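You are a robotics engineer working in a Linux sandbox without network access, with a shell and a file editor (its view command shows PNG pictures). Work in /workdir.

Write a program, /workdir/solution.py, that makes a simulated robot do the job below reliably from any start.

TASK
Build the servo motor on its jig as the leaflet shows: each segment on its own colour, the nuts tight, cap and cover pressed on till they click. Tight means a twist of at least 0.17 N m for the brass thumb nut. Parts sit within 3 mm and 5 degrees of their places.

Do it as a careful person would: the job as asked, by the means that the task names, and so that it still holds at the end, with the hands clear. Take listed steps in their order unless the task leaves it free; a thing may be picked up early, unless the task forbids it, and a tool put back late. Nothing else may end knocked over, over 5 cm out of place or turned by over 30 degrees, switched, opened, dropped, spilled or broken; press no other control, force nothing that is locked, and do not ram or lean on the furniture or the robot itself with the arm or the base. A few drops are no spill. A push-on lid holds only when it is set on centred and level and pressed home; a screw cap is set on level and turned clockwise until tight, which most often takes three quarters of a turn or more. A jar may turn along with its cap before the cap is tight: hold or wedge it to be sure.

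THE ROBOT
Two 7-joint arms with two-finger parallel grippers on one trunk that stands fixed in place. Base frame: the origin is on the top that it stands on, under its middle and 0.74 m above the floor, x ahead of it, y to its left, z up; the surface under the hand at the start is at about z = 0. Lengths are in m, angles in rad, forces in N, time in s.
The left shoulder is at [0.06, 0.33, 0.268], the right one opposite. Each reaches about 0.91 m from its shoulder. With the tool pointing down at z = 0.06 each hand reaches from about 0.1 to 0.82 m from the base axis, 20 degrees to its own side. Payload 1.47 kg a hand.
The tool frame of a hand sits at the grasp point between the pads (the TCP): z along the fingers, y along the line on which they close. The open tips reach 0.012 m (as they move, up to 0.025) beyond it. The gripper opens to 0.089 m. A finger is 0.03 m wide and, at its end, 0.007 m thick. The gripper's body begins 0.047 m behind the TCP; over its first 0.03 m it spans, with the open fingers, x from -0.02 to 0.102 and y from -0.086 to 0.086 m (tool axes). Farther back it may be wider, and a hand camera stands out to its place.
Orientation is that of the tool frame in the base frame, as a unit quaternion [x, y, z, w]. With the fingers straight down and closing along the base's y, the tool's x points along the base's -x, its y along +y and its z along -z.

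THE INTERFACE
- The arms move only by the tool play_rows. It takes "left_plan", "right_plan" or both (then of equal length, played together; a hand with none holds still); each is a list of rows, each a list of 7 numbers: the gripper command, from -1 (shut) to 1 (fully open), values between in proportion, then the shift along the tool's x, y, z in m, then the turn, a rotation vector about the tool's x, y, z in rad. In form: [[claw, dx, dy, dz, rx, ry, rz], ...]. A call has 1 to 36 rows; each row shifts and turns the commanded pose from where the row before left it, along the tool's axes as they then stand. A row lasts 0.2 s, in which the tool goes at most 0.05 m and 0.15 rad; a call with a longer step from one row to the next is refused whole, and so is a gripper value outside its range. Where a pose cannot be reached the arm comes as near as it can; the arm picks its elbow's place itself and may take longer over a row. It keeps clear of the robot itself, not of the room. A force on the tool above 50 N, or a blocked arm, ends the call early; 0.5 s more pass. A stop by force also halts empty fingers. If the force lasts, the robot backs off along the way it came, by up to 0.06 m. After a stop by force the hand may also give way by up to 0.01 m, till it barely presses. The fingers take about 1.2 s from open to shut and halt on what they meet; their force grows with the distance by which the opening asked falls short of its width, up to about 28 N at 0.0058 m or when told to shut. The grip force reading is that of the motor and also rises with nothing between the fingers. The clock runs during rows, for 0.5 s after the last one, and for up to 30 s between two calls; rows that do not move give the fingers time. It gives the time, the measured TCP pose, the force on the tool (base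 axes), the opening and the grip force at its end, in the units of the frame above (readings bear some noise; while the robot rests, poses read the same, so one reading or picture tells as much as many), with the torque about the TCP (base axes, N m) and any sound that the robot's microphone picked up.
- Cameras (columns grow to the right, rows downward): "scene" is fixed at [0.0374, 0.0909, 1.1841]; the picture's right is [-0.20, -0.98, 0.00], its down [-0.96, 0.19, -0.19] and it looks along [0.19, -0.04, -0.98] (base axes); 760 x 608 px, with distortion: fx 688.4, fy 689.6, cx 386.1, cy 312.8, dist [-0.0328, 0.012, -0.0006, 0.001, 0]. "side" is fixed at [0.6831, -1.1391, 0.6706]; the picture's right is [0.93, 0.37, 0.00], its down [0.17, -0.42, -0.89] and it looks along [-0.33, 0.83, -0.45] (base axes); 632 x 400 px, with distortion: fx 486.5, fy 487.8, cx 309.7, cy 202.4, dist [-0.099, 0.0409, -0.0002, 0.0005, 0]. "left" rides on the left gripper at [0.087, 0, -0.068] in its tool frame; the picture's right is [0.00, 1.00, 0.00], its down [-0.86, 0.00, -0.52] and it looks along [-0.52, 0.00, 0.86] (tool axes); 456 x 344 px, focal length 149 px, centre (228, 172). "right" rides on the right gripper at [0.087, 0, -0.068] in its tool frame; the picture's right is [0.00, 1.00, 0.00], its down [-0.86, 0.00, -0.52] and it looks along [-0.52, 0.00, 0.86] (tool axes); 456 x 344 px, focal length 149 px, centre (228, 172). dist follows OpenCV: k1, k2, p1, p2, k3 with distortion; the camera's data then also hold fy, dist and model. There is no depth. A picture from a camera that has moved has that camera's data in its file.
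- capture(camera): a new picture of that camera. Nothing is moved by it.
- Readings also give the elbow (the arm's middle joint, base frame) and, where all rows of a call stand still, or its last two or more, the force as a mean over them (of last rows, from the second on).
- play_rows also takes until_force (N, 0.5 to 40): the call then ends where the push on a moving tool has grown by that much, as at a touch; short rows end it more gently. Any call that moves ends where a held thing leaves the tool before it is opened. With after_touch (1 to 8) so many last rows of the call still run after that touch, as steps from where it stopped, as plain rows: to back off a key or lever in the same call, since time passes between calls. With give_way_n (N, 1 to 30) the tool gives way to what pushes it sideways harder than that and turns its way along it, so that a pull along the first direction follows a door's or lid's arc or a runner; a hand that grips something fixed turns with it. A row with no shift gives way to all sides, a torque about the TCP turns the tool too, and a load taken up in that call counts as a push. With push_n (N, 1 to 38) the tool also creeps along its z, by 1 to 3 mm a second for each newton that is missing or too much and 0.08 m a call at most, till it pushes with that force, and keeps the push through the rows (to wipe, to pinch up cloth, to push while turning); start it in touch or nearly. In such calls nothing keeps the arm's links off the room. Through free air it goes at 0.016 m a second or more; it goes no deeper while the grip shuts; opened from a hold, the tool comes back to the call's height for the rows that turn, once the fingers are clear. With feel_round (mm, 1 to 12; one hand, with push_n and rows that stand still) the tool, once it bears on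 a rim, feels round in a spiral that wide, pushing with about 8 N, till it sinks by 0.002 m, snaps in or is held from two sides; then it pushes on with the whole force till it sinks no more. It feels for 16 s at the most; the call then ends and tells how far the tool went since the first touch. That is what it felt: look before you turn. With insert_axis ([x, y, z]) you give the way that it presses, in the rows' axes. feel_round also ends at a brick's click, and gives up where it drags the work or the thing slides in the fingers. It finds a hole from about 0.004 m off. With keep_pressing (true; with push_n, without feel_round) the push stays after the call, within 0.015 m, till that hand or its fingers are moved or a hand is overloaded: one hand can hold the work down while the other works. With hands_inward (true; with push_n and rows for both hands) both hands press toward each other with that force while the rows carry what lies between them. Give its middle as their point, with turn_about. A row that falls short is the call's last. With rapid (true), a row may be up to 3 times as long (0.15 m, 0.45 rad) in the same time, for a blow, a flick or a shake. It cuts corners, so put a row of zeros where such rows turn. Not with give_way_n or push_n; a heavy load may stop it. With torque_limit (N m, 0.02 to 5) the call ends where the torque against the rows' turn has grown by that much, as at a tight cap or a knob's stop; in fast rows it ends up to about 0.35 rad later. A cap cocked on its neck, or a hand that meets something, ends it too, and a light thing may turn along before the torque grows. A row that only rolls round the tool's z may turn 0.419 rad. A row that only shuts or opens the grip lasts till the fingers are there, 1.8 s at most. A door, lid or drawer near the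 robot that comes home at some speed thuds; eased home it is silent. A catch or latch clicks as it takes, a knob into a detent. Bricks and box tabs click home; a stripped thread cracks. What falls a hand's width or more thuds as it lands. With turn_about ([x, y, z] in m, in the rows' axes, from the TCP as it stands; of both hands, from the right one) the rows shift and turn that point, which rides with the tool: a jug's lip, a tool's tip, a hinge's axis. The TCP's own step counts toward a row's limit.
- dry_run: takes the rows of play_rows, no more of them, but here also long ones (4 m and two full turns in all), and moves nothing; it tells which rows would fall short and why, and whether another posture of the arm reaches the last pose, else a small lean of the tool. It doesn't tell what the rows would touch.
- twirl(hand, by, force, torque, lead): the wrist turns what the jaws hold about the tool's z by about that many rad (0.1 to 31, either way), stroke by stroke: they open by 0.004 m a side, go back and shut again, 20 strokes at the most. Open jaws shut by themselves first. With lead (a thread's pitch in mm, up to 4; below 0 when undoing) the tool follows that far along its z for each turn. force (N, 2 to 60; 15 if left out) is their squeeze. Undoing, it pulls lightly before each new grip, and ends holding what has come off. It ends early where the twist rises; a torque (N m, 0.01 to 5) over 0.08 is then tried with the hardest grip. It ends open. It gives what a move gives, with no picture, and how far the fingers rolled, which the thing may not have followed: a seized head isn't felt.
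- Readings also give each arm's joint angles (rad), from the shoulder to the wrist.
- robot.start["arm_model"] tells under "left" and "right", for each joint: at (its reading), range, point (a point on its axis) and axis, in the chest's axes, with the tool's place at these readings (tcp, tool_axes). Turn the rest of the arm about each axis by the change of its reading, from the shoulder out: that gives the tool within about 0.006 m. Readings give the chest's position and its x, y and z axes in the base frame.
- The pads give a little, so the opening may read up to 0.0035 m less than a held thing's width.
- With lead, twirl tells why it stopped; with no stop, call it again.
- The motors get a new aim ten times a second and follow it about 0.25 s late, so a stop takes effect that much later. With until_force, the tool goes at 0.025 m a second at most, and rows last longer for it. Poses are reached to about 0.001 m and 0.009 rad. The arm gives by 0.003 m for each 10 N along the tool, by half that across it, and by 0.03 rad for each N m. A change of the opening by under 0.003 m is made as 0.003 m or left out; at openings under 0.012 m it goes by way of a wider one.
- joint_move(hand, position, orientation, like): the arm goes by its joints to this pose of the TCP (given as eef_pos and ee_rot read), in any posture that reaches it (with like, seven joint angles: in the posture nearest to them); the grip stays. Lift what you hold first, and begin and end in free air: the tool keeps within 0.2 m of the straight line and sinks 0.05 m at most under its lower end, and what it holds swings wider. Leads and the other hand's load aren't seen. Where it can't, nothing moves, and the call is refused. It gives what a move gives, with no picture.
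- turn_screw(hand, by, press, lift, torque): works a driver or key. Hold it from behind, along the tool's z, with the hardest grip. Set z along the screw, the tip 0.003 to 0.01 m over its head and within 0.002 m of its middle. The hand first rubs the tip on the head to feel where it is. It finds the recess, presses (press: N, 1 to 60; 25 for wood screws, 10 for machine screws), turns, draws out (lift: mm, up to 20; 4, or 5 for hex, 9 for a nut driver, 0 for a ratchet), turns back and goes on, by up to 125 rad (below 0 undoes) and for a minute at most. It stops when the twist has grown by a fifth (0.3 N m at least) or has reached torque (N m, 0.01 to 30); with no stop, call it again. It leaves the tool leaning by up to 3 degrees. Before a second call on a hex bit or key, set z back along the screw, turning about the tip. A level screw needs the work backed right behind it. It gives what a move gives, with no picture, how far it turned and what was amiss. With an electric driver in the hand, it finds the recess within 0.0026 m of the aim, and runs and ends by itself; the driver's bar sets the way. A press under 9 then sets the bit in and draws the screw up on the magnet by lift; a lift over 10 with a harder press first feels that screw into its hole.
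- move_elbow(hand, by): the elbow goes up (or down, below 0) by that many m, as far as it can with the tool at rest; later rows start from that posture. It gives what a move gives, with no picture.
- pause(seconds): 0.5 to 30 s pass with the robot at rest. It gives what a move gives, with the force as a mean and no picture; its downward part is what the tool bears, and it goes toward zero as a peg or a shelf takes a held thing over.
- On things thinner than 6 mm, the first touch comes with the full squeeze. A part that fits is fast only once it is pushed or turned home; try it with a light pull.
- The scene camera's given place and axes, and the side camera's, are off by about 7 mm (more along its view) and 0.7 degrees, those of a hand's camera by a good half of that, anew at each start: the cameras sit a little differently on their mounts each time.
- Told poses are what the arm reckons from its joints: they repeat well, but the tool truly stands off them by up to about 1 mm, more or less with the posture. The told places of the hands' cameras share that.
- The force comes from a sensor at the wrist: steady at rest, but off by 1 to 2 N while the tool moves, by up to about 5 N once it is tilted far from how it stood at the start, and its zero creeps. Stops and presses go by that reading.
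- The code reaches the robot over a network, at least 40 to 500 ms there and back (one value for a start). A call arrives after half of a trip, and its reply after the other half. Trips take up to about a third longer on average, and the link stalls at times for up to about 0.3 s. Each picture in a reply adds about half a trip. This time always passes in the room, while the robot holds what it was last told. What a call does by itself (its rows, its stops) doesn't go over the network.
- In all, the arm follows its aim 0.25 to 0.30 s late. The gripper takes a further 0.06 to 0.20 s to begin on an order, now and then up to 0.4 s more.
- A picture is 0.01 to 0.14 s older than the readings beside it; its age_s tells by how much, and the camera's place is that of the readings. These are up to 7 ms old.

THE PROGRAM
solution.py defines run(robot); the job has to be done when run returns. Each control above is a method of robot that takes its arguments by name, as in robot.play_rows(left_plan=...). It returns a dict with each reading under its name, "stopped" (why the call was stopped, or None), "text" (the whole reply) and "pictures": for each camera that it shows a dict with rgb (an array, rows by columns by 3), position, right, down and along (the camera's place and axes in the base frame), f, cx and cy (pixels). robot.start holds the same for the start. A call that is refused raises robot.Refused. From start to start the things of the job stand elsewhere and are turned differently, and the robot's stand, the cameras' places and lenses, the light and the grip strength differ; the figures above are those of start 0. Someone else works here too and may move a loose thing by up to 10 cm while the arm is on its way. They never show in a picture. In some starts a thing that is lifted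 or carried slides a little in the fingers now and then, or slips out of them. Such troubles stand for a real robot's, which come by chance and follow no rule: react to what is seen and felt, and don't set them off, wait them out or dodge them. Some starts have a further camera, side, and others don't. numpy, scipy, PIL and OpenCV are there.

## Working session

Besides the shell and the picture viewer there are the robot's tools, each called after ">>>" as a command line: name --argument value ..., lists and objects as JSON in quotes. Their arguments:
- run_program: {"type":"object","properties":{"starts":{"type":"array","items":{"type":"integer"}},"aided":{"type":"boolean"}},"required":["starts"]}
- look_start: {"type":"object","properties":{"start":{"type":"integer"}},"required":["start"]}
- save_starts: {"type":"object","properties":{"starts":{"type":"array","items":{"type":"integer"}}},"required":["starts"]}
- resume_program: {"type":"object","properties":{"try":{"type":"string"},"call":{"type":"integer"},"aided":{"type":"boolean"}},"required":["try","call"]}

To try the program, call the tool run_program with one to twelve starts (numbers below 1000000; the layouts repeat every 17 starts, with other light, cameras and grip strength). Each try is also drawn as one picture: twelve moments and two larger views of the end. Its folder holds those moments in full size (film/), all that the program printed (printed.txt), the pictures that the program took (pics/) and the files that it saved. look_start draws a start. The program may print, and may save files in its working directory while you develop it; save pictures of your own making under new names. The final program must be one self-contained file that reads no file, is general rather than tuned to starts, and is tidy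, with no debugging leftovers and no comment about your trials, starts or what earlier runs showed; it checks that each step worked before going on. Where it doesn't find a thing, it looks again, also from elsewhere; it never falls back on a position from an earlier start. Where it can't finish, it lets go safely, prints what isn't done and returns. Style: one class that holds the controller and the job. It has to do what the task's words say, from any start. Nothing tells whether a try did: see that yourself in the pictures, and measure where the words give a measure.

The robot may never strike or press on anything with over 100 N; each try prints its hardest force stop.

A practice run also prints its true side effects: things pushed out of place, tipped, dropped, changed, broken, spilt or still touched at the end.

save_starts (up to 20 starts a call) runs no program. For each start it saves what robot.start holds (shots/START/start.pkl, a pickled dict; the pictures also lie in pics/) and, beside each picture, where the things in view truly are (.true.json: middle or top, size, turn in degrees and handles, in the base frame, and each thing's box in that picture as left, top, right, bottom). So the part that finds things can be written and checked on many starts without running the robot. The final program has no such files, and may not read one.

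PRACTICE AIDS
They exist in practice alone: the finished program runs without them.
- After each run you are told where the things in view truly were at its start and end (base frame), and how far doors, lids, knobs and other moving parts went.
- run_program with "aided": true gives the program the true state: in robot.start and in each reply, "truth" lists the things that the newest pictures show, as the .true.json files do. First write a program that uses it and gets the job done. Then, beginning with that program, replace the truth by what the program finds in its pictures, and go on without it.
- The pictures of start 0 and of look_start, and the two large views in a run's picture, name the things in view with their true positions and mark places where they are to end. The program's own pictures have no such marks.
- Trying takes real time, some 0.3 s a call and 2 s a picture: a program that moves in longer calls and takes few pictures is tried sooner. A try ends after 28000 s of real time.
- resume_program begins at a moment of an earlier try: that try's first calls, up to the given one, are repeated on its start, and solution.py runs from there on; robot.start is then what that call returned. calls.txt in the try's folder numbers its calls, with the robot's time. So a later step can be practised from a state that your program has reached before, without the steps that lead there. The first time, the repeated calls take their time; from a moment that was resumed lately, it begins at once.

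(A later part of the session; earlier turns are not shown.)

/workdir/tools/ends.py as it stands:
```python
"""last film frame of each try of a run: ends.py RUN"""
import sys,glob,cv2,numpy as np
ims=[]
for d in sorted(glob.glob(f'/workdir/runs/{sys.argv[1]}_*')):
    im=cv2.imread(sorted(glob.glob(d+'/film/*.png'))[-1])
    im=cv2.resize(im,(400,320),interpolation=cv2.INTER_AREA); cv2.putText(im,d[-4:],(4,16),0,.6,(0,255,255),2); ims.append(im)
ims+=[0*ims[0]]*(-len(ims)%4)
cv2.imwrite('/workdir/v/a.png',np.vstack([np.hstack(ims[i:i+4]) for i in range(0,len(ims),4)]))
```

>>> run_program --starts '[7020,7021,7022,7023,7024,7025,7026,7027]'

```text
start 7020: the program ran to its end; ended at 1968 s after 729 calls; force stops 0; side effects: none; picture: runs/062_start7020/film.png
truly, at the start (base frame, m): motor bearing middle [0.583, 0.27, 0.005], turned -107.0 degrees; motor bearing middle [0.222, 0.08, 0.005], turned -29.0 degrees; yellow stator segment middle [0.172, 0.345, 0.026], turned 131.0 degrees; green stator segment middle [0.297, -0.226, 0.026], turned -57.0 degrees; red stator segment middle [0.386, 0.201, 0.026], turned -26.0 degrees; yellow stator segment middle [0.577, 0.14, 0.026], turned 153.0 degrees; green stator segment middle [0.444, 0.176, 0.026], turned -47.0 degrees; red stator segment middle [0.336, 0.035, 0.026], turned 87.0 degrees; orange bus ring middle [0.374, 0.356, 0.005], turned 176.0 degrees; blue stator housing middle [0.416, -0.362, 0.034], turned -85.0 degrees; servo rotor middle [0.188, -0.306, 0.07], turned -35.0 degrees; front shield middle [0.321, -0.642, 0.014], turned 165.0 degrees; brown lip seal middle [0.242, -0.439, 0.005], turned 160.0 degrees; black shaft spacer middle [0.288, -0.435, 0.005], turned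 -179.0 degrees; toothed pulley middle [0.504, -0.472, 0.011], turned 62.0 degrees; brass thumb nut middle [0.508, -0.404, 0.007], turned -32.0 degrees
truly, at the end (base frame, m): motor bearing middle [0.34, -0.1, 0.097], turned -170.0 degrees; motor bearing middle [0.34, -0.1, 0.033], turned 23.0 degrees; yellow stator segment middle [0.34, -0.132, 0.054], turned -91.0 degrees; green stator segment middle [0.367, -0.116, 0.054], turned -28.0 degrees; red stator segment middle [0.313, -0.116, 0.054], turned -150.0 degrees; green stator segment middle [0.313, -0.085, 0.054], turned 151.0 degrees; red stator segment middle [0.367, -0.084, 0.054], turned 30.0 degrees; orange bus ring middle [0.34, -0.1, 0.08], turned 113.0 degrees; blue stator housing middle [0.34, -0.1, 0.062], turned -40.0 degrees; servo rotor middle [0.34, -0.1, 0.099], turned -5.0 degrees; front shield middle [0.349, -0.1, 0.105], turned -90.0 degrees; brown lip seal middle [0.34, -0.1, 0.119], turned -129.0 degrees; black shaft spacer middle [0.34, -0.1, 0.131], turned -104.0 degrees; toothed pulley middle [0.34, -0.1, 0.147], turned 122.0 degrees; brass thumb nut middle [0.313, -0.053, 0.112], turned 33.0 degrees; brass thumb nut middle [0.394, -0.1, 0.112], turned 114.0 degrees
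the red segment slipped out of the fingers
the nut slipped out of the fingers

start 7021: the program ran to its end; ended at 2090 s after 742 calls; force stops 0; side effects: none; picture: runs/062_start7021/film.png
truly, at the start (base frame, m): motor bearing middle [0.169, 0.106, 0.005], turned 122.0 degrees; motor bearing middle [0.465, 0.078, 0.005], turned -80.0 degrees; yellow stator segment middle [0.329, 0.353, 0.026], turned 98.0 degrees; green stator segment middle [0.44, -0.007, 0.026], turned -22.0 degrees; red stator segment middle [0.354, 0.257, 0.026], turned 170.0 degrees; yellow stator segment middle [0.247, 0.526, 0.026], turned -173.0 degrees; green stator segment middle [0.209, 0.354, 0.026], turned 116.0 degrees; red stator segment middle [0.291, 0.172, 0.026], turned -33.0 degrees; orange bus ring middle [0.452, 0.333, 0.005], turned 64.0 degrees; blue stator housing middle [0.151, -0.071, 0.034], turned -170.0 degrees; servo rotor middle [0.079, -0.17, 0.07], turned -94.0 degrees; front shield middle [0.426, -0.364, 0.014], turned 91.0 degrees; brown lip seal middle [0.292, -0.245, 0.005], turned -33.0 degrees; black shaft spacer middle [0.548, -0.343, 0.005], turned 97.0 degrees; toothed pulley middle [0.143, -0.433, 0.011], turned 170.0 degrees; brass thumb nut middle [0.248, -0.102, 0.007], turned -54.0 degrees
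truly, at the end (base frame, m): motor bearing middle [0.34, 0.0, 0.033], turned 169.0 degrees; motor bearing middle [0.34, 0.0, 0.097], turned 157.0 degrees; yellow stator segment middle [0.34, -0.031, 0.054], turned -90.0 degrees; green stator segment middle [0.313, 0.016, 0.054], turned 150.0 degrees; red stator segment middle [0.368, 0.016, 0.054], turned 30.0 degrees; yellow stator segment middle [0.34, 0.031, 0.054], turned 91.0 degrees; green stator segment middle [0.367, -0.016, 0.054], turned -30.0 degrees; red stator segment middle [0.313, -0.016, 0.054], turned -150.0 degrees; orange bus ring middle [0.34, 0.0, 0.08], turned 5.0 degrees; blue stator housing middle [0.34, 0.0, 0.062], turned -175.0 degrees; front shield middle [0.336, -0.007, 0.105], turned 150.0 degrees; brown lip seal middle [0.34, 0.0, 0.119], turned -5.0 degrees; black shaft spacer middle [0.34, 0.0, 0.131], turned 141.0 degrees; toothed pulley middle [0.34, 0.0, 0.147], turned -92.0 degrees; brass thumb nut middle [0.313, -0.047, 0.112], turned -107.0 degrees; brass thumb nut middle [0.313, 0.047, 0.112], turned 96.0 degrees
the pulley slipped out of the fingers

start 7022: the program ran to its end; ended at 1894 s after 669 calls; force stops 0; side effects: none; picture: runs/062_start7022/film.png
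truly, at the start (base frame, m): motor bearing middle [0.415, 0.511, 0.005], turned 90.0 degrees; motor bearing middle [0.149, 0.433, 0.005], turned 52.0 degrees; yellow stator segment middle [0.256, 0.605, 0.026], turned -27.0 degrees; green stator segment middle [0.319, 0.46, 0.026], turned -93.0 degrees; red stator segment middle [0.386, 0.264, 0.026], turned -166.0 degrees; yellow stator segment middle [0.258, 0.251, 0.026], turned 132.0 degrees; green stator segment middle [0.341, 0.56, 0.026], turned 105.0 degrees; red stator segment middle [0.308, 0.315, 0.026], turned -146.0 degrees; orange bus ring middle [0.583, 0.515, 0.005], turned -129.0 degrees; blue stator housing middle [0.121, -0.12, 0.034], turned -114.0 degrees; servo rotor middle [0.274, -0.052, 0.07], turned -87.0 degrees; front shield middle [0.571, -0.186, 0.014], turned -148.0 degrees; brown lip seal middle [0.247, -0.371, 0.005], turned 78.0 degrees; black shaft spacer middle [0.241, 0.089, 0.005], turned 29.0 degrees; toothed pulley middle [0.365, -0.288, 0.011], turned -151.0 degrees; brass thumb nut middle [0.433, 0.058, 0.007], turned 83.0 degrees
truly, at the end (base frame, m): motor bearing middle [0.34, 0.15, 0.033], turned 46.0 degrees; motor bearing middle [0.34, 0.15, 0.097], turned -27.0 degrees; yellow stator segment middle [0.34, 0.181, 0.054], turned 88.0 degrees; green stator segment middle [0.313, 0.165, 0.054], turned 150.0 degrees; red stator segment middle [0.367, 0.165, 0.054], turned 32.0 degrees; yellow stator segment middle [0.34, 0.119, 0.054], turned -91.0 degrees; green stator segment middle [0.368, 0.134, 0.054], turned -30.0 degrees; red stator segment middle [0.313, 0.134, 0.054], turned -149.0 degrees; orange bus ring middle [0.341, 0.151, 0.08], turned 156.0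 degrees; blue stator housing middle [0.34, 0.15, 0.062], turned -112.0 degrees; servo rotor middle [0.34, 0.15, 0.099], turned -57.0 degrees; front shield middle [0.349, 0.15, 0.105], turned -91.0 degrees; black shaft spacer middle [0.34, 0.15, 0.131], turned -91.0 degrees; toothed pulley middle [0.34, 0.15, 0.147], turned -107.0 degrees; brass thumb nut middle [0.313, 0.197, 0.112], turned -10.0 degrees; brass thumb nut middle [0.394, 0.15, 0.112], turned 167.0 degrees

start 7023: the program ran to its end; ended at 1864 s after 680 calls; force stops 0; side effects: none; picture: runs/062_start7023/film.png
truly, at the start (base frame, m): motor bearing middle [0.484, 0.38, 0.005], turned -80.0 degrees; motor bearing middle [0.327, 0.025, 0.005], turned 163.0 degrees; yellow stator segment middle [0.315, 0.113, 0.026], turned -75.0 degrees; green stator segment middle [0.434, 0.155, 0.026], turned 58.0 degrees; red stator segment middle [0.456, 0.043, 0.026], turned -122.0 degrees; yellow stator segment middle [0.385, 0.006, 0.026], turned 121.0 degrees; green stator segment middle [0.402, 0.329, 0.026], turned -2.0 degrees; red stator segment middle [0.157, 0.081, 0.026], turned 82.0 degrees; orange bus ring middle [0.615, 0.306, 0.005], turned 141.0 degrees; blue stator housing middle [0.397, -0.437, 0.034], turned 170.0 degrees; servo rotor middle [0.295, -0.313, 0.07], turned -175.0 degrees; front shield middle [0.437, -0.573, 0.014], turned 89.0 degrees; brown lip seal middle [0.305, -0.5, 0.005], turned -7.0 degrees; black shaft spacer middle [0.229, -0.229, 0.005], turned 91.0 degrees; toothed pulley middle [0.221, -0.381, 0.011], turned -20.0 degrees; brass thumb nut middle [0.154, -0.161, 0.007], turned 178.0 degrees
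truly, at the end (base frame, m): motor bearing middle [0.34, -0.1, 0.033], turned -92.0 degrees; motor bearing middle [0.34, -0.1, 0.097], turned 146.0 degrees; yellow stator segment middle [0.341, -0.132, 0.054], turned -90.0 degrees; green stator segment middle [0.368, -0.115, 0.054], turned -31.0 degrees; red stator segment middle [0.313, -0.115, 0.054], turned -147.0 degrees; yellow stator segment middle [0.34, -0.069, 0.054], turned 90.0 degrees; green stator segment middle [0.313, -0.085, 0.054], turned 149.0 degrees; orange bus ring middle [0.34, -0.1, 0.08], turned 81.0 degrees; blue stator housing middle [0.34, -0.1, 0.062], turned -130.0 degrees; servo rotor middle [0.34, -0.1, 0.099], turned -130.0 degrees; front shield middle [0.336, -0.107, 0.105], turned 149.0 degrees; brown lip seal middle [0.34, -0.1, 0.119], turned 67.0 degrees; black shaft spacer middle [0.34, -0.1, 0.131], turned 121.0 degrees; toothed pulley middle [0.34, -0.1, 0.147], turned 39.0 degrees; brass thumb nut middle [0.313, -0.147, 0.112], turned 142.0 degrees; brass thumb nut middle [0.394, -0.1, 0.112], turned 8.0 degrees
the fingers did not close on the bearing
the bearing is no longer where it was seen

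start 7024: the program ran to its end; ended at 1961 s after 777 calls; force stops 0; side effects: none; picture: runs/062_start7024/film.png
truly, at the start (base frame, m): motor bearing middle [0.431, 0.144, 0.005], turned 0.0 degrees; motor bearing middle [0.163, 0.236, 0.005], turned -167.0 degrees; yellow stator segment middle [0.325, -0.006, 0.026], turned 120.0 degrees; green stator segment middle [0.079, 0.139, 0.026], turned 47.0 degrees; red stator segment middle [0.626, 0.297, 0.026], turned -114.0 degrees; yellow stator segment middle [0.137, -0.096, 0.026], turned -169.0 degrees; green stator segment middle [0.287, 0.052, 0.026], turned -25.0 degrees; red stator segment middle [0.434, -0.004, 0.026], turned -159.0 degrees; orange bus ring middle [0.317, 0.163, 0.005], turned -6.0 degrees; blue stator housing middle [0.448, -0.464, 0.034], turned -68.0 degrees; servo rotor middle [0.3, -0.512, 0.07], turned 10.0 degrees; front shield middle [0.391, -0.624, 0.014], turned -24.0 degrees; brown lip seal middle [0.194, -0.125, 0.005], turned 18.0 degrees; black shaft spacer middle [0.323, -0.249, 0.005], turned 143.0 degrees; toothed pulley middle [0.24, -0.35, 0.011], turned 11.0 degrees; brass thumb nut middle [0.312, -0.294, 0.007], turned -2.0 degrees
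truly, at the end (base frame, m): motor bearing middle [0.34, -0.15, 0.033], turned 44.0 degrees; motor bearing middle [0.34, -0.151, 0.097], turned -126.0 degrees; yellow stator segment middle [0.34, -0.119, 0.054], turned 91.0 degrees; red stator segment middle [0.367, -0.134, 0.054], turned 31.0 degrees; yellow stator segment middle [0.34, -0.181, 0.054], turned -91.0 degrees; green stator segment middle [0.313, -0.135, 0.054], turned 150.0 degrees; red stator segment middle [0.313, -0.165, 0.054], turned -150.0 degrees; orange bus ring middle [0.34, -0.15, 0.08], turned -36.0 degrees; blue stator housing middle [0.34, -0.15, 0.062], turned -26.0 degrees; servo rotor middle [0.34, -0.15, 0.099], turned 69.0 degrees; front shield middle [0.336, -0.143, 0.105], turned 30.0 degrees; brown lip seal middle [0.34, -0.15, 0.119], turned -8.0 degrees; toothed pulley middle [0.34, -0.15, 0.147], turned 41.0 degrees; brass thumb nut middle [0.313, -0.103, 0.112], turned 31.0 degrees; brass thumb nut middle [0.394, -0.15, 0.112], turned 172.0 degrees; brass thumb nut middle [0.313, -0.197, 0.112], turned 3.0 degrees
the fingers did not close on the housing
the housing is no longer where it was seen
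the nut slipped out of the fingers
the cover slipped out of the fingers

start 7025: the program ran to its end; ended at 1555 s after 591 calls; force stops 0; side effects: none; picture: runs/062_start7025/film.png
truly, at the start (base frame, m): motor bearing middle [0.167, -0.233, 0.005], turned -167.0 degrees; motor bearing middle [0.298, -0.307, 0.005], turned -131.0 degrees; yellow stator segment middle [0.232, -0.075, 0.026], turned -77.0 degrees; green stator segment middle [0.367, -0.323, 0.026], turned 170.0 degrees; red stator segment middle [0.346, 0.259, 0.026], turned 37.0 degrees; yellow stator segment middle [0.266, 0.012, 0.026], turned 158.0 degrees; green stator segment middle [0.281, -0.137, 0.026], turned -7.0 degrees; red stator segment middle [0.288, 0.078, 0.026], turned -152.0 degrees; orange bus ring middle [0.114, 0.183, 0.005], turned 29.0 degrees; blue stator housing middle [0.666, -0.354, 0.034], turned -44.0 degrees; servo rotor middle [0.779, -0.413, 0.07], turned 80.0 degrees; front shield middle [0.687, -0.62, 0.014], turned -158.0 degrees; brown lip seal middle [0.594, -0.564, 0.005], turned 151.0 degrees; black shaft spacer middle [0.359, -0.447, 0.005], turned 10.0 degrees; toothed pulley middle [0.427, -0.559, 0.011], turned 103.0 degrees; brass thumb nut middle [0.511, -0.331, 0.007], turned -120.0 degrees
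truly, at the end (base frame, m): motor bearing middle [0.418, -0.219, 0.097], turned 161.0 degrees; motor bearing middle [0.417, -0.219, 0.033], turned -100.0 degrees; yellow stator segment middle [0.439, -0.241, 0.054], turned -45.0 degrees; green stator segment middle [0.447, -0.211, 0.054], turned 14.0 degrees; red stator segment middle [0.426, -0.189, 0.054], turned 74.0 degrees; yellow stator segment middle [0.395, -0.197, 0.054], turned 135.0 degrees; green stator segment middle [0.387, -0.227, 0.054], turned -165.0 degrees; red stator segment middle [0.409, -0.25, 0.054], turned -105.0 degrees; orange bus ring middle [0.417, -0.219, 0.08], turned -91.0 degrees; blue stator housing middle [0.418, -0.219, 0.062], turned -68.0 degrees; servo rotor middle [0.417, -0.219, 0.099], turned -115.0 degrees; front shield middle [0.42, -0.227, 0.105], turned -165.0 degrees; brown lip seal middle [0.417, -0.219, 0.119], turned -158.0 degrees; black shaft spacer middle [0.417, -0.219, 0.131], turned 40.0 degrees; toothed pulley middle [0.417, -0.219, 0.147], turned 148.0 degrees; brass thumb nut middle [0.365, -0.205, 0.112], turned -141.0 degrees

start 7026: the program ran to its end; ended at 1879 s after 697 calls; force stops 0; side effects: none; picture: runs/062_start7026/film.png
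truly, at the start (base frame, m): motor bearing middle [0.487, 0.329, 0.005], turned 20.0 degrees; motor bearing middle [0.228, 0.028, 0.005], turned -48.0 degrees; yellow stator segment middle [0.332, -0.252, 0.026], turned -64.0 degrees; green stator segment middle [0.161, -0.018, 0.026], turned -78.0 degrees; red stator segment middle [0.502, 0.123, 0.026], turned -104.0 degrees; yellow stator segment middle [0.23, 0.129, 0.026], turned 116.0 degrees; green stator segment middle [0.31, 0.288, 0.026], turned -77.0 degrees; red stator segment middle [0.351, -0.047, 0.026], turned -63.0 degrees; orange bus ring middle [0.544, 0.218, 0.005], turned 119.0 degrees; blue stator housing middle [0.424, -0.445, 0.034], turned 40.0 degrees; servo rotor middle [0.312, -0.403, 0.07], turned -32.0 degrees; front shield middle [0.46, -0.625, 0.014], turned 162.0 degrees; brown lip seal middle [0.103, -0.527, 0.005], turned -104.0 degrees; black shaft spacer middle [0.481, -0.326, 0.005], turned 116.0 degrees; toothed pulley middle [0.291, -0.521, 0.011], turned 92.0 degrees; brass thumb nut middle [0.432, -0.204, 0.007], turned 39.0 degrees
truly, at the end (base frame, m): motor bearing middle [0.34, -0.15, 0.033], turned 7.0 degrees; motor bearing middle [0.34, -0.15, 0.097], turned -80.0 degrees; yellow stator segment middle [0.339, -0.119, 0.054], turned 88.0 degrees; green stator segment middle [0.313, -0.134, 0.054], turned 150.0 degrees; red stator segment middle [0.313, -0.166, 0.054], turned -150.0 degrees; yellow stator segment middle [0.34, -0.182, 0.054], turned -90.0 degrees; green stator segment middle [0.367, -0.166, 0.054], turned -30.0 degrees; red stator segment middle [0.367, -0.134, 0.054], turned 30.0 degrees; orange bus ring middle [0.341, -0.15, 0.08], turned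 75.0 degrees; blue stator housing middle [0.34, -0.15, 0.062], turned 100.0 degrees; servo rotor middle [0.34, -0.15, 0.099], turned 14.0 degrees; front shield middle [0.349, -0.15, 0.105], turned -90.0 degrees; brown lip seal middle [0.34, -0.15, 0.119], turned 4.0 degrees; toothed pulley middle [0.341, -0.15, 0.147], turned 168.0 degrees; brass thumb nut middle [0.313, -0.197, 0.112], turned 92.0 degrees; brass thumb nut middle [0.313, -0.103, 0.112], turned -115.0 degrees
the fingers did not close on the nut
the nut is no longer where it was seen

start 7027: the program ran to its end; ended at 2835 s after 1141 calls; force stops 0; side effects: none; picture: runs/062_start7027/film.png
truly, at the start (base frame, m): motor bearing middle [0.175, 0.358, 0.005], turned 65.0 degrees; motor bearing middle [0.54, 0.484, 0.005], turned -171.0 degrees; yellow stator segment middle [0.34, 0.107, 0.026], turned 165.0 degrees; green stator segment middle [0.427, -0.118, 0.026], turned 59.0 degrees; red stator segment middle [0.229, 0.071, 0.026], turned -9.0 degrees; yellow stator segment middle [0.497, 0.397, 0.026], turned 88.0 degrees; green stator segment middle [0.306, 0.203, 0.026], turned 176.0 degrees; red stator segment middle [0.415, 0.168, 0.026], turned -73.0 degrees; orange bus ring middle [0.572, 0.276, 0.005], turned 96.0 degrees; blue stator housing middle [0.316, -0.242, 0.034], turned 76.0 degrees; servo rotor middle [0.166, -0.152, 0.07], turned -112.0 degrees; front shield middle [0.14, -0.477, 0.014], turned 134.0 degrees; brown lip seal middle [0.458, -0.286, 0.005], turned 68.0 degrees; black shaft spacer middle [0.226, -0.317, 0.005], turned 2.0 degrees; toothed pulley middle [0.396, -0.42, 0.011], turned 67.0 degrees; brass thumb nut middle [0.231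, -0.031, 0.007], turned 134.0 degrees
truly, at the end (base frame, m): motor bearing middle [0.34, -0.05, 0.097], turned 2.0 degrees; yellow stator segment middle [0.341, -0.019, 0.054], turned 91.0 degrees; green stator segment middle [0.368, -0.066, 0.054], turned -29.0 degrees; red stator segment middle [0.313, -0.066, 0.054], turned -151.0 degrees; yellow stator segment middle [0.34, -0.082, 0.054], turned -90.0 degrees; green stator segment middle [0.313, -0.034, 0.054], turned 150.0 degrees; red stator segment middle [0.368, -0.034, 0.054], turned 30.0 degrees; orange bus ring middle [0.341, -0.051, 0.08], turned 35.0 degrees; blue stator housing middle [0.34, -0.05, 0.062], turned 91.0 degrees; servo rotor middle [0.34, -0.05, 0.099], turned -121.0 degrees; front shield middle [0.348, -0.05, 0.105], turned -89.0 degrees; brown lip seal middle [0.34, -0.05, 0.119], turned 158.0 degrees; black shaft spacer middle [0.34, -0.05, 0.131], turned 52.0 degrees; toothed pulley middle [0.34, -0.05, 0.147], turned 133.0 degrees; brass thumb nut middle [0.313, -0.003, 0.112], turned 38.0 degrees; brass thumb nut middle [0.394, -0.05, 0.112], turned 66.0 degrees
the bearing slipped out of the fingers
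the bearing slipped out of the fingers
the yellow segment does not go into its place
the yellow segment slipped out of the fingers
the green segment slipped out of the fingers
the green segment is no longer where it was seen
the green segment is no longer where it was seen
the fingers did not close on the green segment
the green segment is not to be felt where it was seen
the green segment slipped out of the fingers
the green segment does not go into its place
```

```bash
cd /workdir; python3 tools/ends.py 062
```

```text
(no output)
```

View /workdir/v/a.png

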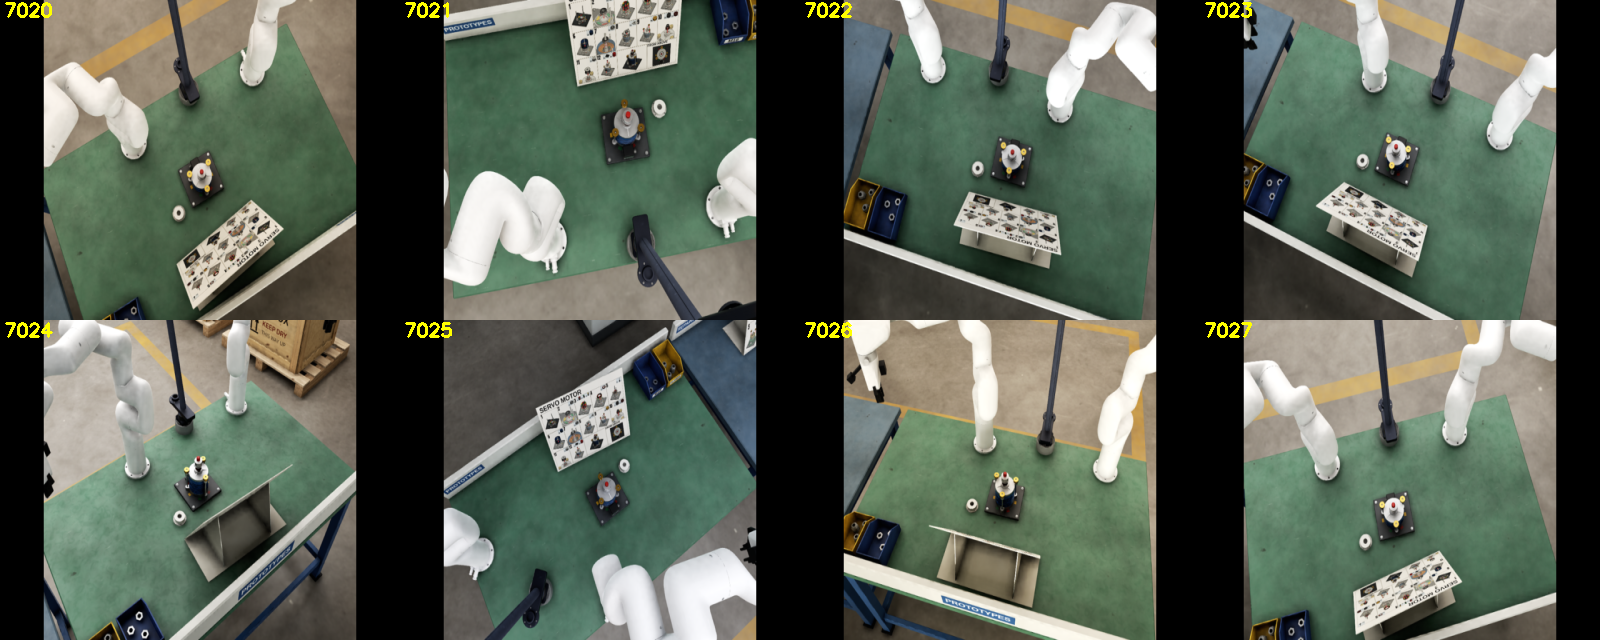

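```bash
cd /workdir; sed -n 1,330p solution.py
```

```text
"""Builds the servo motor on its jig, working from the two hand cameras and the wrist force sensors."""
import itertools
from contextlib import suppress
from types import SimpleNamespace as Record

import cv2
import numpy as np
from scipy.ndimage import grey_closing, maximum_filter
from scipy.optimize import least_squares
from scipy.sparse import csr_matrix
from scipy.sparse.csgraph import dijkstra
from scipy.spatial.transform import Rotation

MM = 0.001
DEG = np.pi / 180


# ---------------------------------------------------------------- geometry

def ramp(x, zero, one):
    return np.clip((x - zero) / (one - zero), 0, 1)


def wrap(angle):
    return (angle + np.pi) % (2 * np.pi) - np.pi


def heading(angle):
    return np.array([np.cos(angle), np.sin(angle)])


def heading3(angle):
    return np.r_[heading(angle), 0]


def norm(vector):
    return float(np.linalg.norm(vector))


def eased(length):
    """Shares of a way that is so many full rows long, one to a row, with a gentle start and end."""
    rows = np.arange(int(length + 2.6) if length > 0.4 else 1)
    steps = np.minimum(np.minimum(rows, rows[::-1]) + 1, 2.5)
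    return steps.cumsum() / steps.sum()


def circle(radius, z, count=24, centre=(0, 0)):
    """Points of a level circle given in mm, as rows of x, y, z (m) and the outward normal."""
    normal = heading(np.arange(count) * 2 * np.pi / count).T
    return np.c_[(radius * normal + centre) * MM, np.full(count, z * MM), normal]


def polygon(corners, z, step):
    """The same for an anticlockwise polygon, with a point about every `step` mm."""
    corners, rows = np.array(corners, float), []
    for a, b in zip(corners, np.roll(corners, -1, 0)):
        count = max(1, round(norm(b - a) / step))
        along = (b - a) / norm(b - a)
        for share in (np.arange(count) + 1) / (count + 1):
            rows.append([*(a + share * (b - a)) * MM, z * MM, along[1], -along[0]])
    return np.array(rows)


def box(x0, x1, y0, y1, z, step):
    return polygon([(x0, y0), (x1, y0), (x1, y1), (x0, y1)], z, step)


def placed(points, poses):
    """Model points as they stand at one pose (x, y, yaw) or at each of an array of poses."""
    x, y, yaw = np.moveaxis(np.asarray(poses, float), -1, 0)[..., None]
    c, s = np.cos(yaw), np.sin(yaw)
    px, py, pz, nx, ny = points.T
    return np.stack([x + c * px - s * py, y + s * px + c * py, pz + 0 * x, c * nx - s * ny, s * nx + c * ny], -1)


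def around(points, angles):
    return np.vstack([placed(points, (0, 0, angle)) for angle in angles])


# ---------------------------------------------------------------- the things

ANY_YAW = np.arange(24) * 15 * DEG
RODS = np.array([0, 120, 240]) * DEG
POCKETS = (30 + 60 * np.arange(6)) * DEG
COLOURS = ('red', 'yellow', 'green')
SEGMENT_CAP = [(-9, -11), (0.6, -17), (4.2, -8.5), (5, 0), (4.2, 8.5), (0.6, 17), (-9, 11)]
SEGMENT_CORE = [(-9, -11.5), (3.5, -20), (7.7, -10.5), (9, 0), (7.7, 10.5), (3.5, 20), (-9, 11.5)]


def shape(outline, marks, blocks, count=1, period=0, rims=None, middle=None, lying=None):
    """A thing's outline, its coloured marks and the blocks (x, y, half sizes, corner radius, top; mm) it fills.

    It looks the same after a turn by its period, and after any turn where that is 0. Its walls reach as far
    below the height `middle` as the outline lies above it. `lying` is its shape once it has fallen on its side.
    """
    blocks = np.array(blocks, float) * MM
    return Record(outline=outline, marks=marks, blocks=blocks, count=count, period=period, lying=lying,
                  rims=outline if rims is None else rims, middle=outline[0, 2] / 2 if middle is None else middle * MM,
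                  top=blocks[:, 5].max(), radius=float(np.hypot(*outline[:, :2].T).max()), girth=norm(blocks[0, 2:4]) + blocks[0, 4])


def face(z, *radii):
    return np.vstack([circle(radius, z, 12) for radius in radii])


def roller(x0, x1, radius, middle, share=1):
    """The outline of a cylinder that lies along x with its axis at the height `middle`, or so much of its upper side."""
    points = box(x0, x1, -share * radius, share * radius, middle, max(2.5, radius / 4))
    points[:, 2] += np.sqrt(np.maximum((radius * MM) ** 2 - points[:, 1] ** 2, 0))
    return points


def disc(radius, height, colour, marked, count=1, side=None, period=np.pi):
    half = height / 2
    lying = shape(roller(-half, half, radius, radius), [(side or colour, roller(-half / 2, half / 2, radius, radius, 0.5))],
                  [(0, 0, half, radius, 0, 2 * radius)], period=period, middle=radius)
    return shape(circle(radius, height), [(colour, face(height, *marked))], [(0, 0, 0, 0, radius, height)], count,
                 rims=circle(radius, height, 48), lying=lying)


def segment(colour):
    end, core = box(18, 25.5, -17, 17, 9, 2.5), box(-17.5, 17.5, -19, 19, 9, 4)
    end[:, 2] += end[:, 3].clip(0) * 7 * MM * ramp(abs(end[:, 1]), 17 * MM, 9 * MM)
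    ends = around(end[end[:, 3] > -0.5], (0, np.pi))
    marks = [(colour, around(box(20.5, 22.5, -9, 9, 14, 5), (0, np.pi))), ('solid', box(-10, 10, -8, 8, 17, 5))]
    lying = shape(np.vstack([ends[::2], core[abs(core[:, 4]) > 0.5]]), marks, [(0, 0, 25.5, 20, 0, 18)], period=np.pi, rims=ends, middle=9)
    return shape(polygon(SEGMENT_CORE, 46, 5), [(colour, polygon(np.array(SEGMENT_CAP) * (0.5, 0.7) - (1, 0), 51, 4))],
                 [(0, 0, 5, 16, 4, 51)], count=2, period=2 * np.pi, rims=polygon(SEGMENT_CAP, 51, 2), lying=lying)


def rotor():
    sides = np.vstack([roller(20, 62, 5, 21), roller(66, 100, 4, 21)])
    lying = shape(np.vstack([roller(-15, 15, 21, 21), sides[sides[:, 3] == 0][::2]]),
                  [('dark', roller(-9, 9, 21, 21, 0.5)), ('solid', box(24, 104, -1, 1, 26, 8))],
                  [(0, 0, 15, 21, 0, 42), (43, 0, 70, 6, 0, 27)], period=2 * np.pi, middle=21)
    shaft = np.vstack([circle(0, z, 1) for z in range(69, 140, 10)])
    return shape(circle(21, 45), [('dark', face(45, 13, 17)), ('solid', shaft)],
                 [(0, 0, 0, 0, 21, 47), (0, 0, 0, 0, 7, 95), (0, 0, 0, 0, 4, 139)], rims=circle(21, 45, 48), lying=lying)


def nut():
    model = disc(12, 14, 'brass', (6, 9), count=3, period=2 * np.pi)
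    body, collar = roller(-3, 7, 12, 12), roller(-7, -3, 6.5, 12)
    model.lying.outline = model.lying.rims = np.vstack([body[(body[:, 0] > -2 * MM) | (abs(body[:, 1]) > 6.5 * MM)], collar[collar[:, 0] < -4 * MM]])
    return model


def cover():
    lying = shape(box(-7, 7, -20, 20, 34, 4), [('dark', box(-3, 3, -14, 14, 34, 5))], [(0, 0, 7, 20, 0, 34)], period=2 * np.pi)
    return shape(box(-17, 17, -20, 20, 14, 4), [('dark', np.vstack([box(-11, 11, -14, 14, 14, 7), face(14, 4)]))],
                 [(0, 0, 17, 20, 0, 14)], period=np.pi, lying=lying)


SHAPES = {
    'bearing': disc(15.5, 10, 'steel', (8, 11, 14), count=2, side='solid'),
    **{colour + ' segment': segment(colour) for colour in COLOURS},
    'ring': disc(40, 10, 'orange', (27, 31, 35), period=2 * np.pi),
    'rotor': rotor(),
    'housing': disc(46, 68, 'blue', (43, 44)),
    'shield': shape(np.vstack([around(circle(46, 12, 48)[3:14], RODS), around(circle(8, 12, 12, (54, 0))[[0, 1, 2, 3, 9, 10, 11]], RODS)]),
                    [('light', face(13, 28, 40)), ('light', around(circle(5, 12, 6, (53, 0)), RODS))],
                    [(0, 0, 0, 0, 46, 13), (0, 0, 0, 0, 20, 27)] + [(*54 * heading(rod), 0, 0, 9, 13) for rod in RODS], period=2 * np.pi / 3),
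    'nut': nut(),
    'seal': disc(13, 10, 'brown', (9, 10.5)),
    'spacer': disc(9, 10, 'dark', (3, 6)),
    'pulley': disc(17.4, 22, 'light', (8, 11, 14), side='solid'),
    'cover': cover(),
    'cap': disc(7.8, 14, 'red', (2, 4), period=2 * np.pi),
    'stand': shape(circle(26, 14), [('light', face(22, 12, 18))], [(0, 0, 0, 0, 29, 21)]),
}
UNDERSIDES = {'cap': (face(14, 1, 2), face(14, 5.2), 0.8), 'ring': (face(10, 25, 30), face(10, 27.5), 1.09),
              'nut': (face(14, 6.8, 7.1), face(14, 5.2, 5.6), 0.95), 'cover': (box(-13.5, 13.5, -16.5, 16.5, 14, 3), face(14, 4, 8), 0.78)}
JIG = shape(box(-88, 72, -85, 85, 12, 14),
            [('dark', np.vstack([box(-60, 50, -76, 76, 12, 20), box(40, 64, -60, 60, 12, 30)])),
             ('light', np.vstack([circle(43, 30), circle(19, 33, 12)])),
             ('light', box(-82, -52.5, -17.7, 17.7, 36, 8)),
             ('vivid', around(np.vstack([circle(2, 12, 3, (54, 0)), circle(2, 28, 3, (31, 0))]), POCKETS))],
            [(-8, 0, 80, 85, 0, 12), (0, 0, 0, 0, 46, 33), (-67, -5, 16, 24, 0, 33)]
            + [(x, y, 0, 0, 6, 19) for x in (-76.4, 60.3) for y in (-73.4, 73.4)]
            + [(*54 * heading(rod), 0, 0, 4, 117) for rod in RODS], period=2 * np.pi)
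JIG_TABS = around(box(49, 59, -7.2, 7.2, 12, 3.5), POCKETS)
JIG_RIMS = np.vstack([box(-88, 72, -85, 85, 12, 11), box(-83.2, -51.3, -18.9, 18.9, 36, 6), circle(46, 28, 48)]
                     + [circle(5.8, 13, 10, (x, y)) for x in (-76.4, 60.3) for y in (-73.4, 73.4)])


# ---------------------------------------------------------------- pictures

CELL = 3 * MM
CORNER = np.array([-0.3, -1.11])
CELLS = (420, 740)
TALLEST = 0.3
GRID = CORNER + CELL * np.moveaxis(np.indices(CELLS), 0, -1)
LEVELS = np.arange(1, 16) * TALLEST / 15
MAT = np.array([75, 120, 92], 'f4')


def make_view(picture, mount):
    """A picture in colours that are measured against the mat round about, with its camera."""
    rgb = picture['rgb'].astype('f4')
    r, g, b = rgb.transpose(2, 0, 1)
    greenish = (g > 1.15 * r) & (g > 1.04 * b) & (g > 35)
    usual = np.median(rgb[greenish], 0) if greenish.sum() > 500 else MAT
    ratio = cv2.GaussianBlur(rgb, (0, 0), 0.8) / usual
    level = ratio.mean(2)
    mat = (np.ptp(ratio, axis=2) < 0.13 * level) & (level > 0.45) & (level < 1.7)
    mat = cv2.erode(mat.astype('f4'), np.ones((3, 3)))[..., None]
    local = (cv2.GaussianBlur(mat * rgb, (0, 0), 9) + 0.03 * usual) / (cv2.GaussianBlur(mat, (0, 0), 9)[..., None] + 0.03)
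    rows, columns = np.indices(level.shape)
    axes = np.array([picture['right'], picture['down'], picture['along']], float)
    rays = np.dstack([columns - picture['cx'], rows - picture['cy'], np.full(level.shape, picture['f'])]) @ axes
    steepness = np.clip(-rays[..., 2] / np.linalg.norm(rays, axis=2), 0, 1)
    clear_of_fingers = rows < 1.13 * picture['cy'] + 60 * ramp(abs(columns - picture['cx']), 100, 190)
    return Record(rgb=rgb / local.astype('f4') * MAT, raw=rgb / usual * MAT, mount=mount, axes=axes, masks={}, shown=None,
                  position=np.array(picture['position']), f=picture['f'], centre=np.array([picture['cx'], picture['cy']]),
                  weight=(steepness ** 4 * clear_of_fingers).astype('f4'))


def likeness(rgb, name):
    """From 0 to 1: how much each of these colours is like the named one."""
    r, g, b = np.moveaxis(rgb, -1, 0)
    total = r + g + b + 30
    u, v, level = (r - g) / total, (b - (r + g) / 2) / total, (r + g + b) / MAT.sum()
    tint = np.hypot(u + 0.157 * level / (level + 0.105), v + 0.017)
    if name == 'mat':
        return ramp(tint, 0.13, 0.04) * ramp(level, 0.4, 0.8) * ramp(level, 1.7, 1.25)
    if name == 'solid':
        return 1 - likeness(rgb, 'mat')
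    grey = ramp(np.hypot(u + 0.02, v), 0.14, 0.08)
    if name == 'steel':
        return grey * np.maximum(ramp(tint, 0.03, 0.08), ramp(level, 0.7, 0.4))
    if name == 'light':
        return grey * ramp(level, 0.95, 1.4)
    if name == 'dark':
        return ramp(level, 0.95, 0.6) * ramp(np.hypot(u + 0.05, v), 0.18, 0.1) * ramp(tint + 0.25 * (1 - level), 0.06, 0.15)
    if name == 'blue':
        return ramp(v, 0.06, 0.2)
    if name == 'green':
        return ramp(u, -0.19, -0.3) * ramp(level, 0.3, 0.55)
    if name == 'vivid':
        return np.max([likeness(rgb, colour) for colour in COLOURS], 0)
    hue, strength = np.arctan2(-v, u + 0.05) / DEG, np.hypot(u + 0.05, v)
    low, high, least = {'red': (10, 38, 0.3), 'brown': (10, 45, 0.17), 'orange': (38, 58, 0.28),
                        'brass': (56, 100, 0.17), 'yellow': (58, 95, 0.24)}[name]
    return ramp(hue, low - 8, low) * ramp(hue, high + 8, high) * ramp(strength, 0.5 * least, least)


def mask(view, colour):
    """The likeness of a whole view to a colour, from 0 to 255."""
    if colour not in view.masks:
        view.masks[colour] = np.round(255 * likeness(view.rgb, colour)).astype('u1')
    return view.masks[colour] if view.shown is None else view.masks[colour] & view.shown


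def colour_at(view, colour, pixels):
    return sample(mask(view, colour), pixels) / 255


def seen_from(views, foot):
    """The views as they would be if a surface at this height were the bench."""
    return [Record(**{**vars(view), 'position': view.position - (0, 0, foot)}) for view in views]


def blank_out(views, parts):
    """The views without the colours of these parts, which then cannot be taken for anything else."""
    rounds, solids, blanked = heading(ANY_YAW + 0.1).T, [], []
    for part in parts:
        for x, y, half_x, half_y, radius, top in part.model.blocks:
            rim = (x, y) + np.sign(rounds) * (half_x, half_y) + radius * rounds
            solids.append(placed(np.vstack([np.c_[rim, np.full(len(rim), part.foot + z), rounds] for z in (0, top)]), part.pose)[:, :3])
    for view in views:
        shown = np.full(view.weight.shape, 255, 'u1')
        for solid in solids:
            if ((solid - view.position) @ view.axes[2]).min() > 20 * MM:
                cv2.fillConvexPoly(shown, cv2.convexHull(project(view, solid).round().astype('i4')), 0)
        blanked.append(Record(**{**vars(view), 'shown': shown}))
    return blanked


def camera_matrix(view, mount=None):
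    """The 3 by 4 projection of a view, set right by what is known of the camera's mount."""
    mount = view.mount if mount is None else mount
    lens = np.array([[view.f, 0, view.centre[0]], [0, view.f, view.centre[1]], [0, 0, 1]])
    return lens @ Rotation.from_rotvec(mount[3:]).as_matrix() @ np.c_[view.axes, -view.axes @ view.position - mount[:3]]


def project(view, points, mount=None):
    matrix = camera_matrix(view, mount)
    image = points[..., :3] @ matrix[:, :3].T + matrix[:, 3]
    return image[..., :2] / np.maximum(image[..., 2:], 1e-3)


def sample(image, pixels, method=cv2.INTER_LINEAR):
    grid = np.clip(pixels, -99, 9999).reshape(-1, pixels.shape[-2], 2).astype('f4')
    return cv2.remap(image, grid, None, method).reshape(pixels.shape[:-1] + image.shape[2:])


def from_above(view, image, z):
    """An image of this view laid on the map of the bench, as if all of it lay at the height z."""
    plane = np.array([[0, CELL, CORNER[0]], [CELL, 0, CORNER[1]], [0, 0, z], [0, 0, 1]])
    return cv2.warpPerspective(image, camera_matrix(view) @ plane, CELLS[::-1], flags=cv2.INTER_LINEAR | cv2.WARP_INVERSE_MAP)


def cell_of(xy):
    return np.clip(np.round((xy[..., :2] - CORNER) / CELL).astype(int), 0, np.array(CELLS) - 1)


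def mosaic(views, colour, z):
    total, weights = np.zeros(CELLS, 'f4'), 1e-3
    for view in views:
        weight = view.weight / float(view.position[2]) ** 2
        total = total + from_above(view, mask(view, colour) * weight / 255, z)
        weights = weights + from_above(view, weight, z)
    return (total / (weights + 0.05)).astype('f4')


def ring_mean(image, inner, outer):
    reach = int(outer / CELL) + 1
    distance = CELL * np.hypot(*np.mgrid[-reach:reach + 1, -reach:reach + 1])
    kernel = ramp(distance, inner - CELL, inner) * ramp(distance, outer + CELL, outer)
    return np.maximum(cv2.filter2D(image, -1, (kernel / kernel.sum()).astype('f4')), 0)


def silhouette(view, points, middle):
    """Outline points as the camera sees them against the ground: those that face it lie at the foot of their wall."""
    facing = ((view.position[:2] - points[..., :2]) * points[..., 3:]).sum(-1) > 0
    points = points.copy()
    points[..., 2] += 2 * facing * (middle - points[..., 2])
    return points
```

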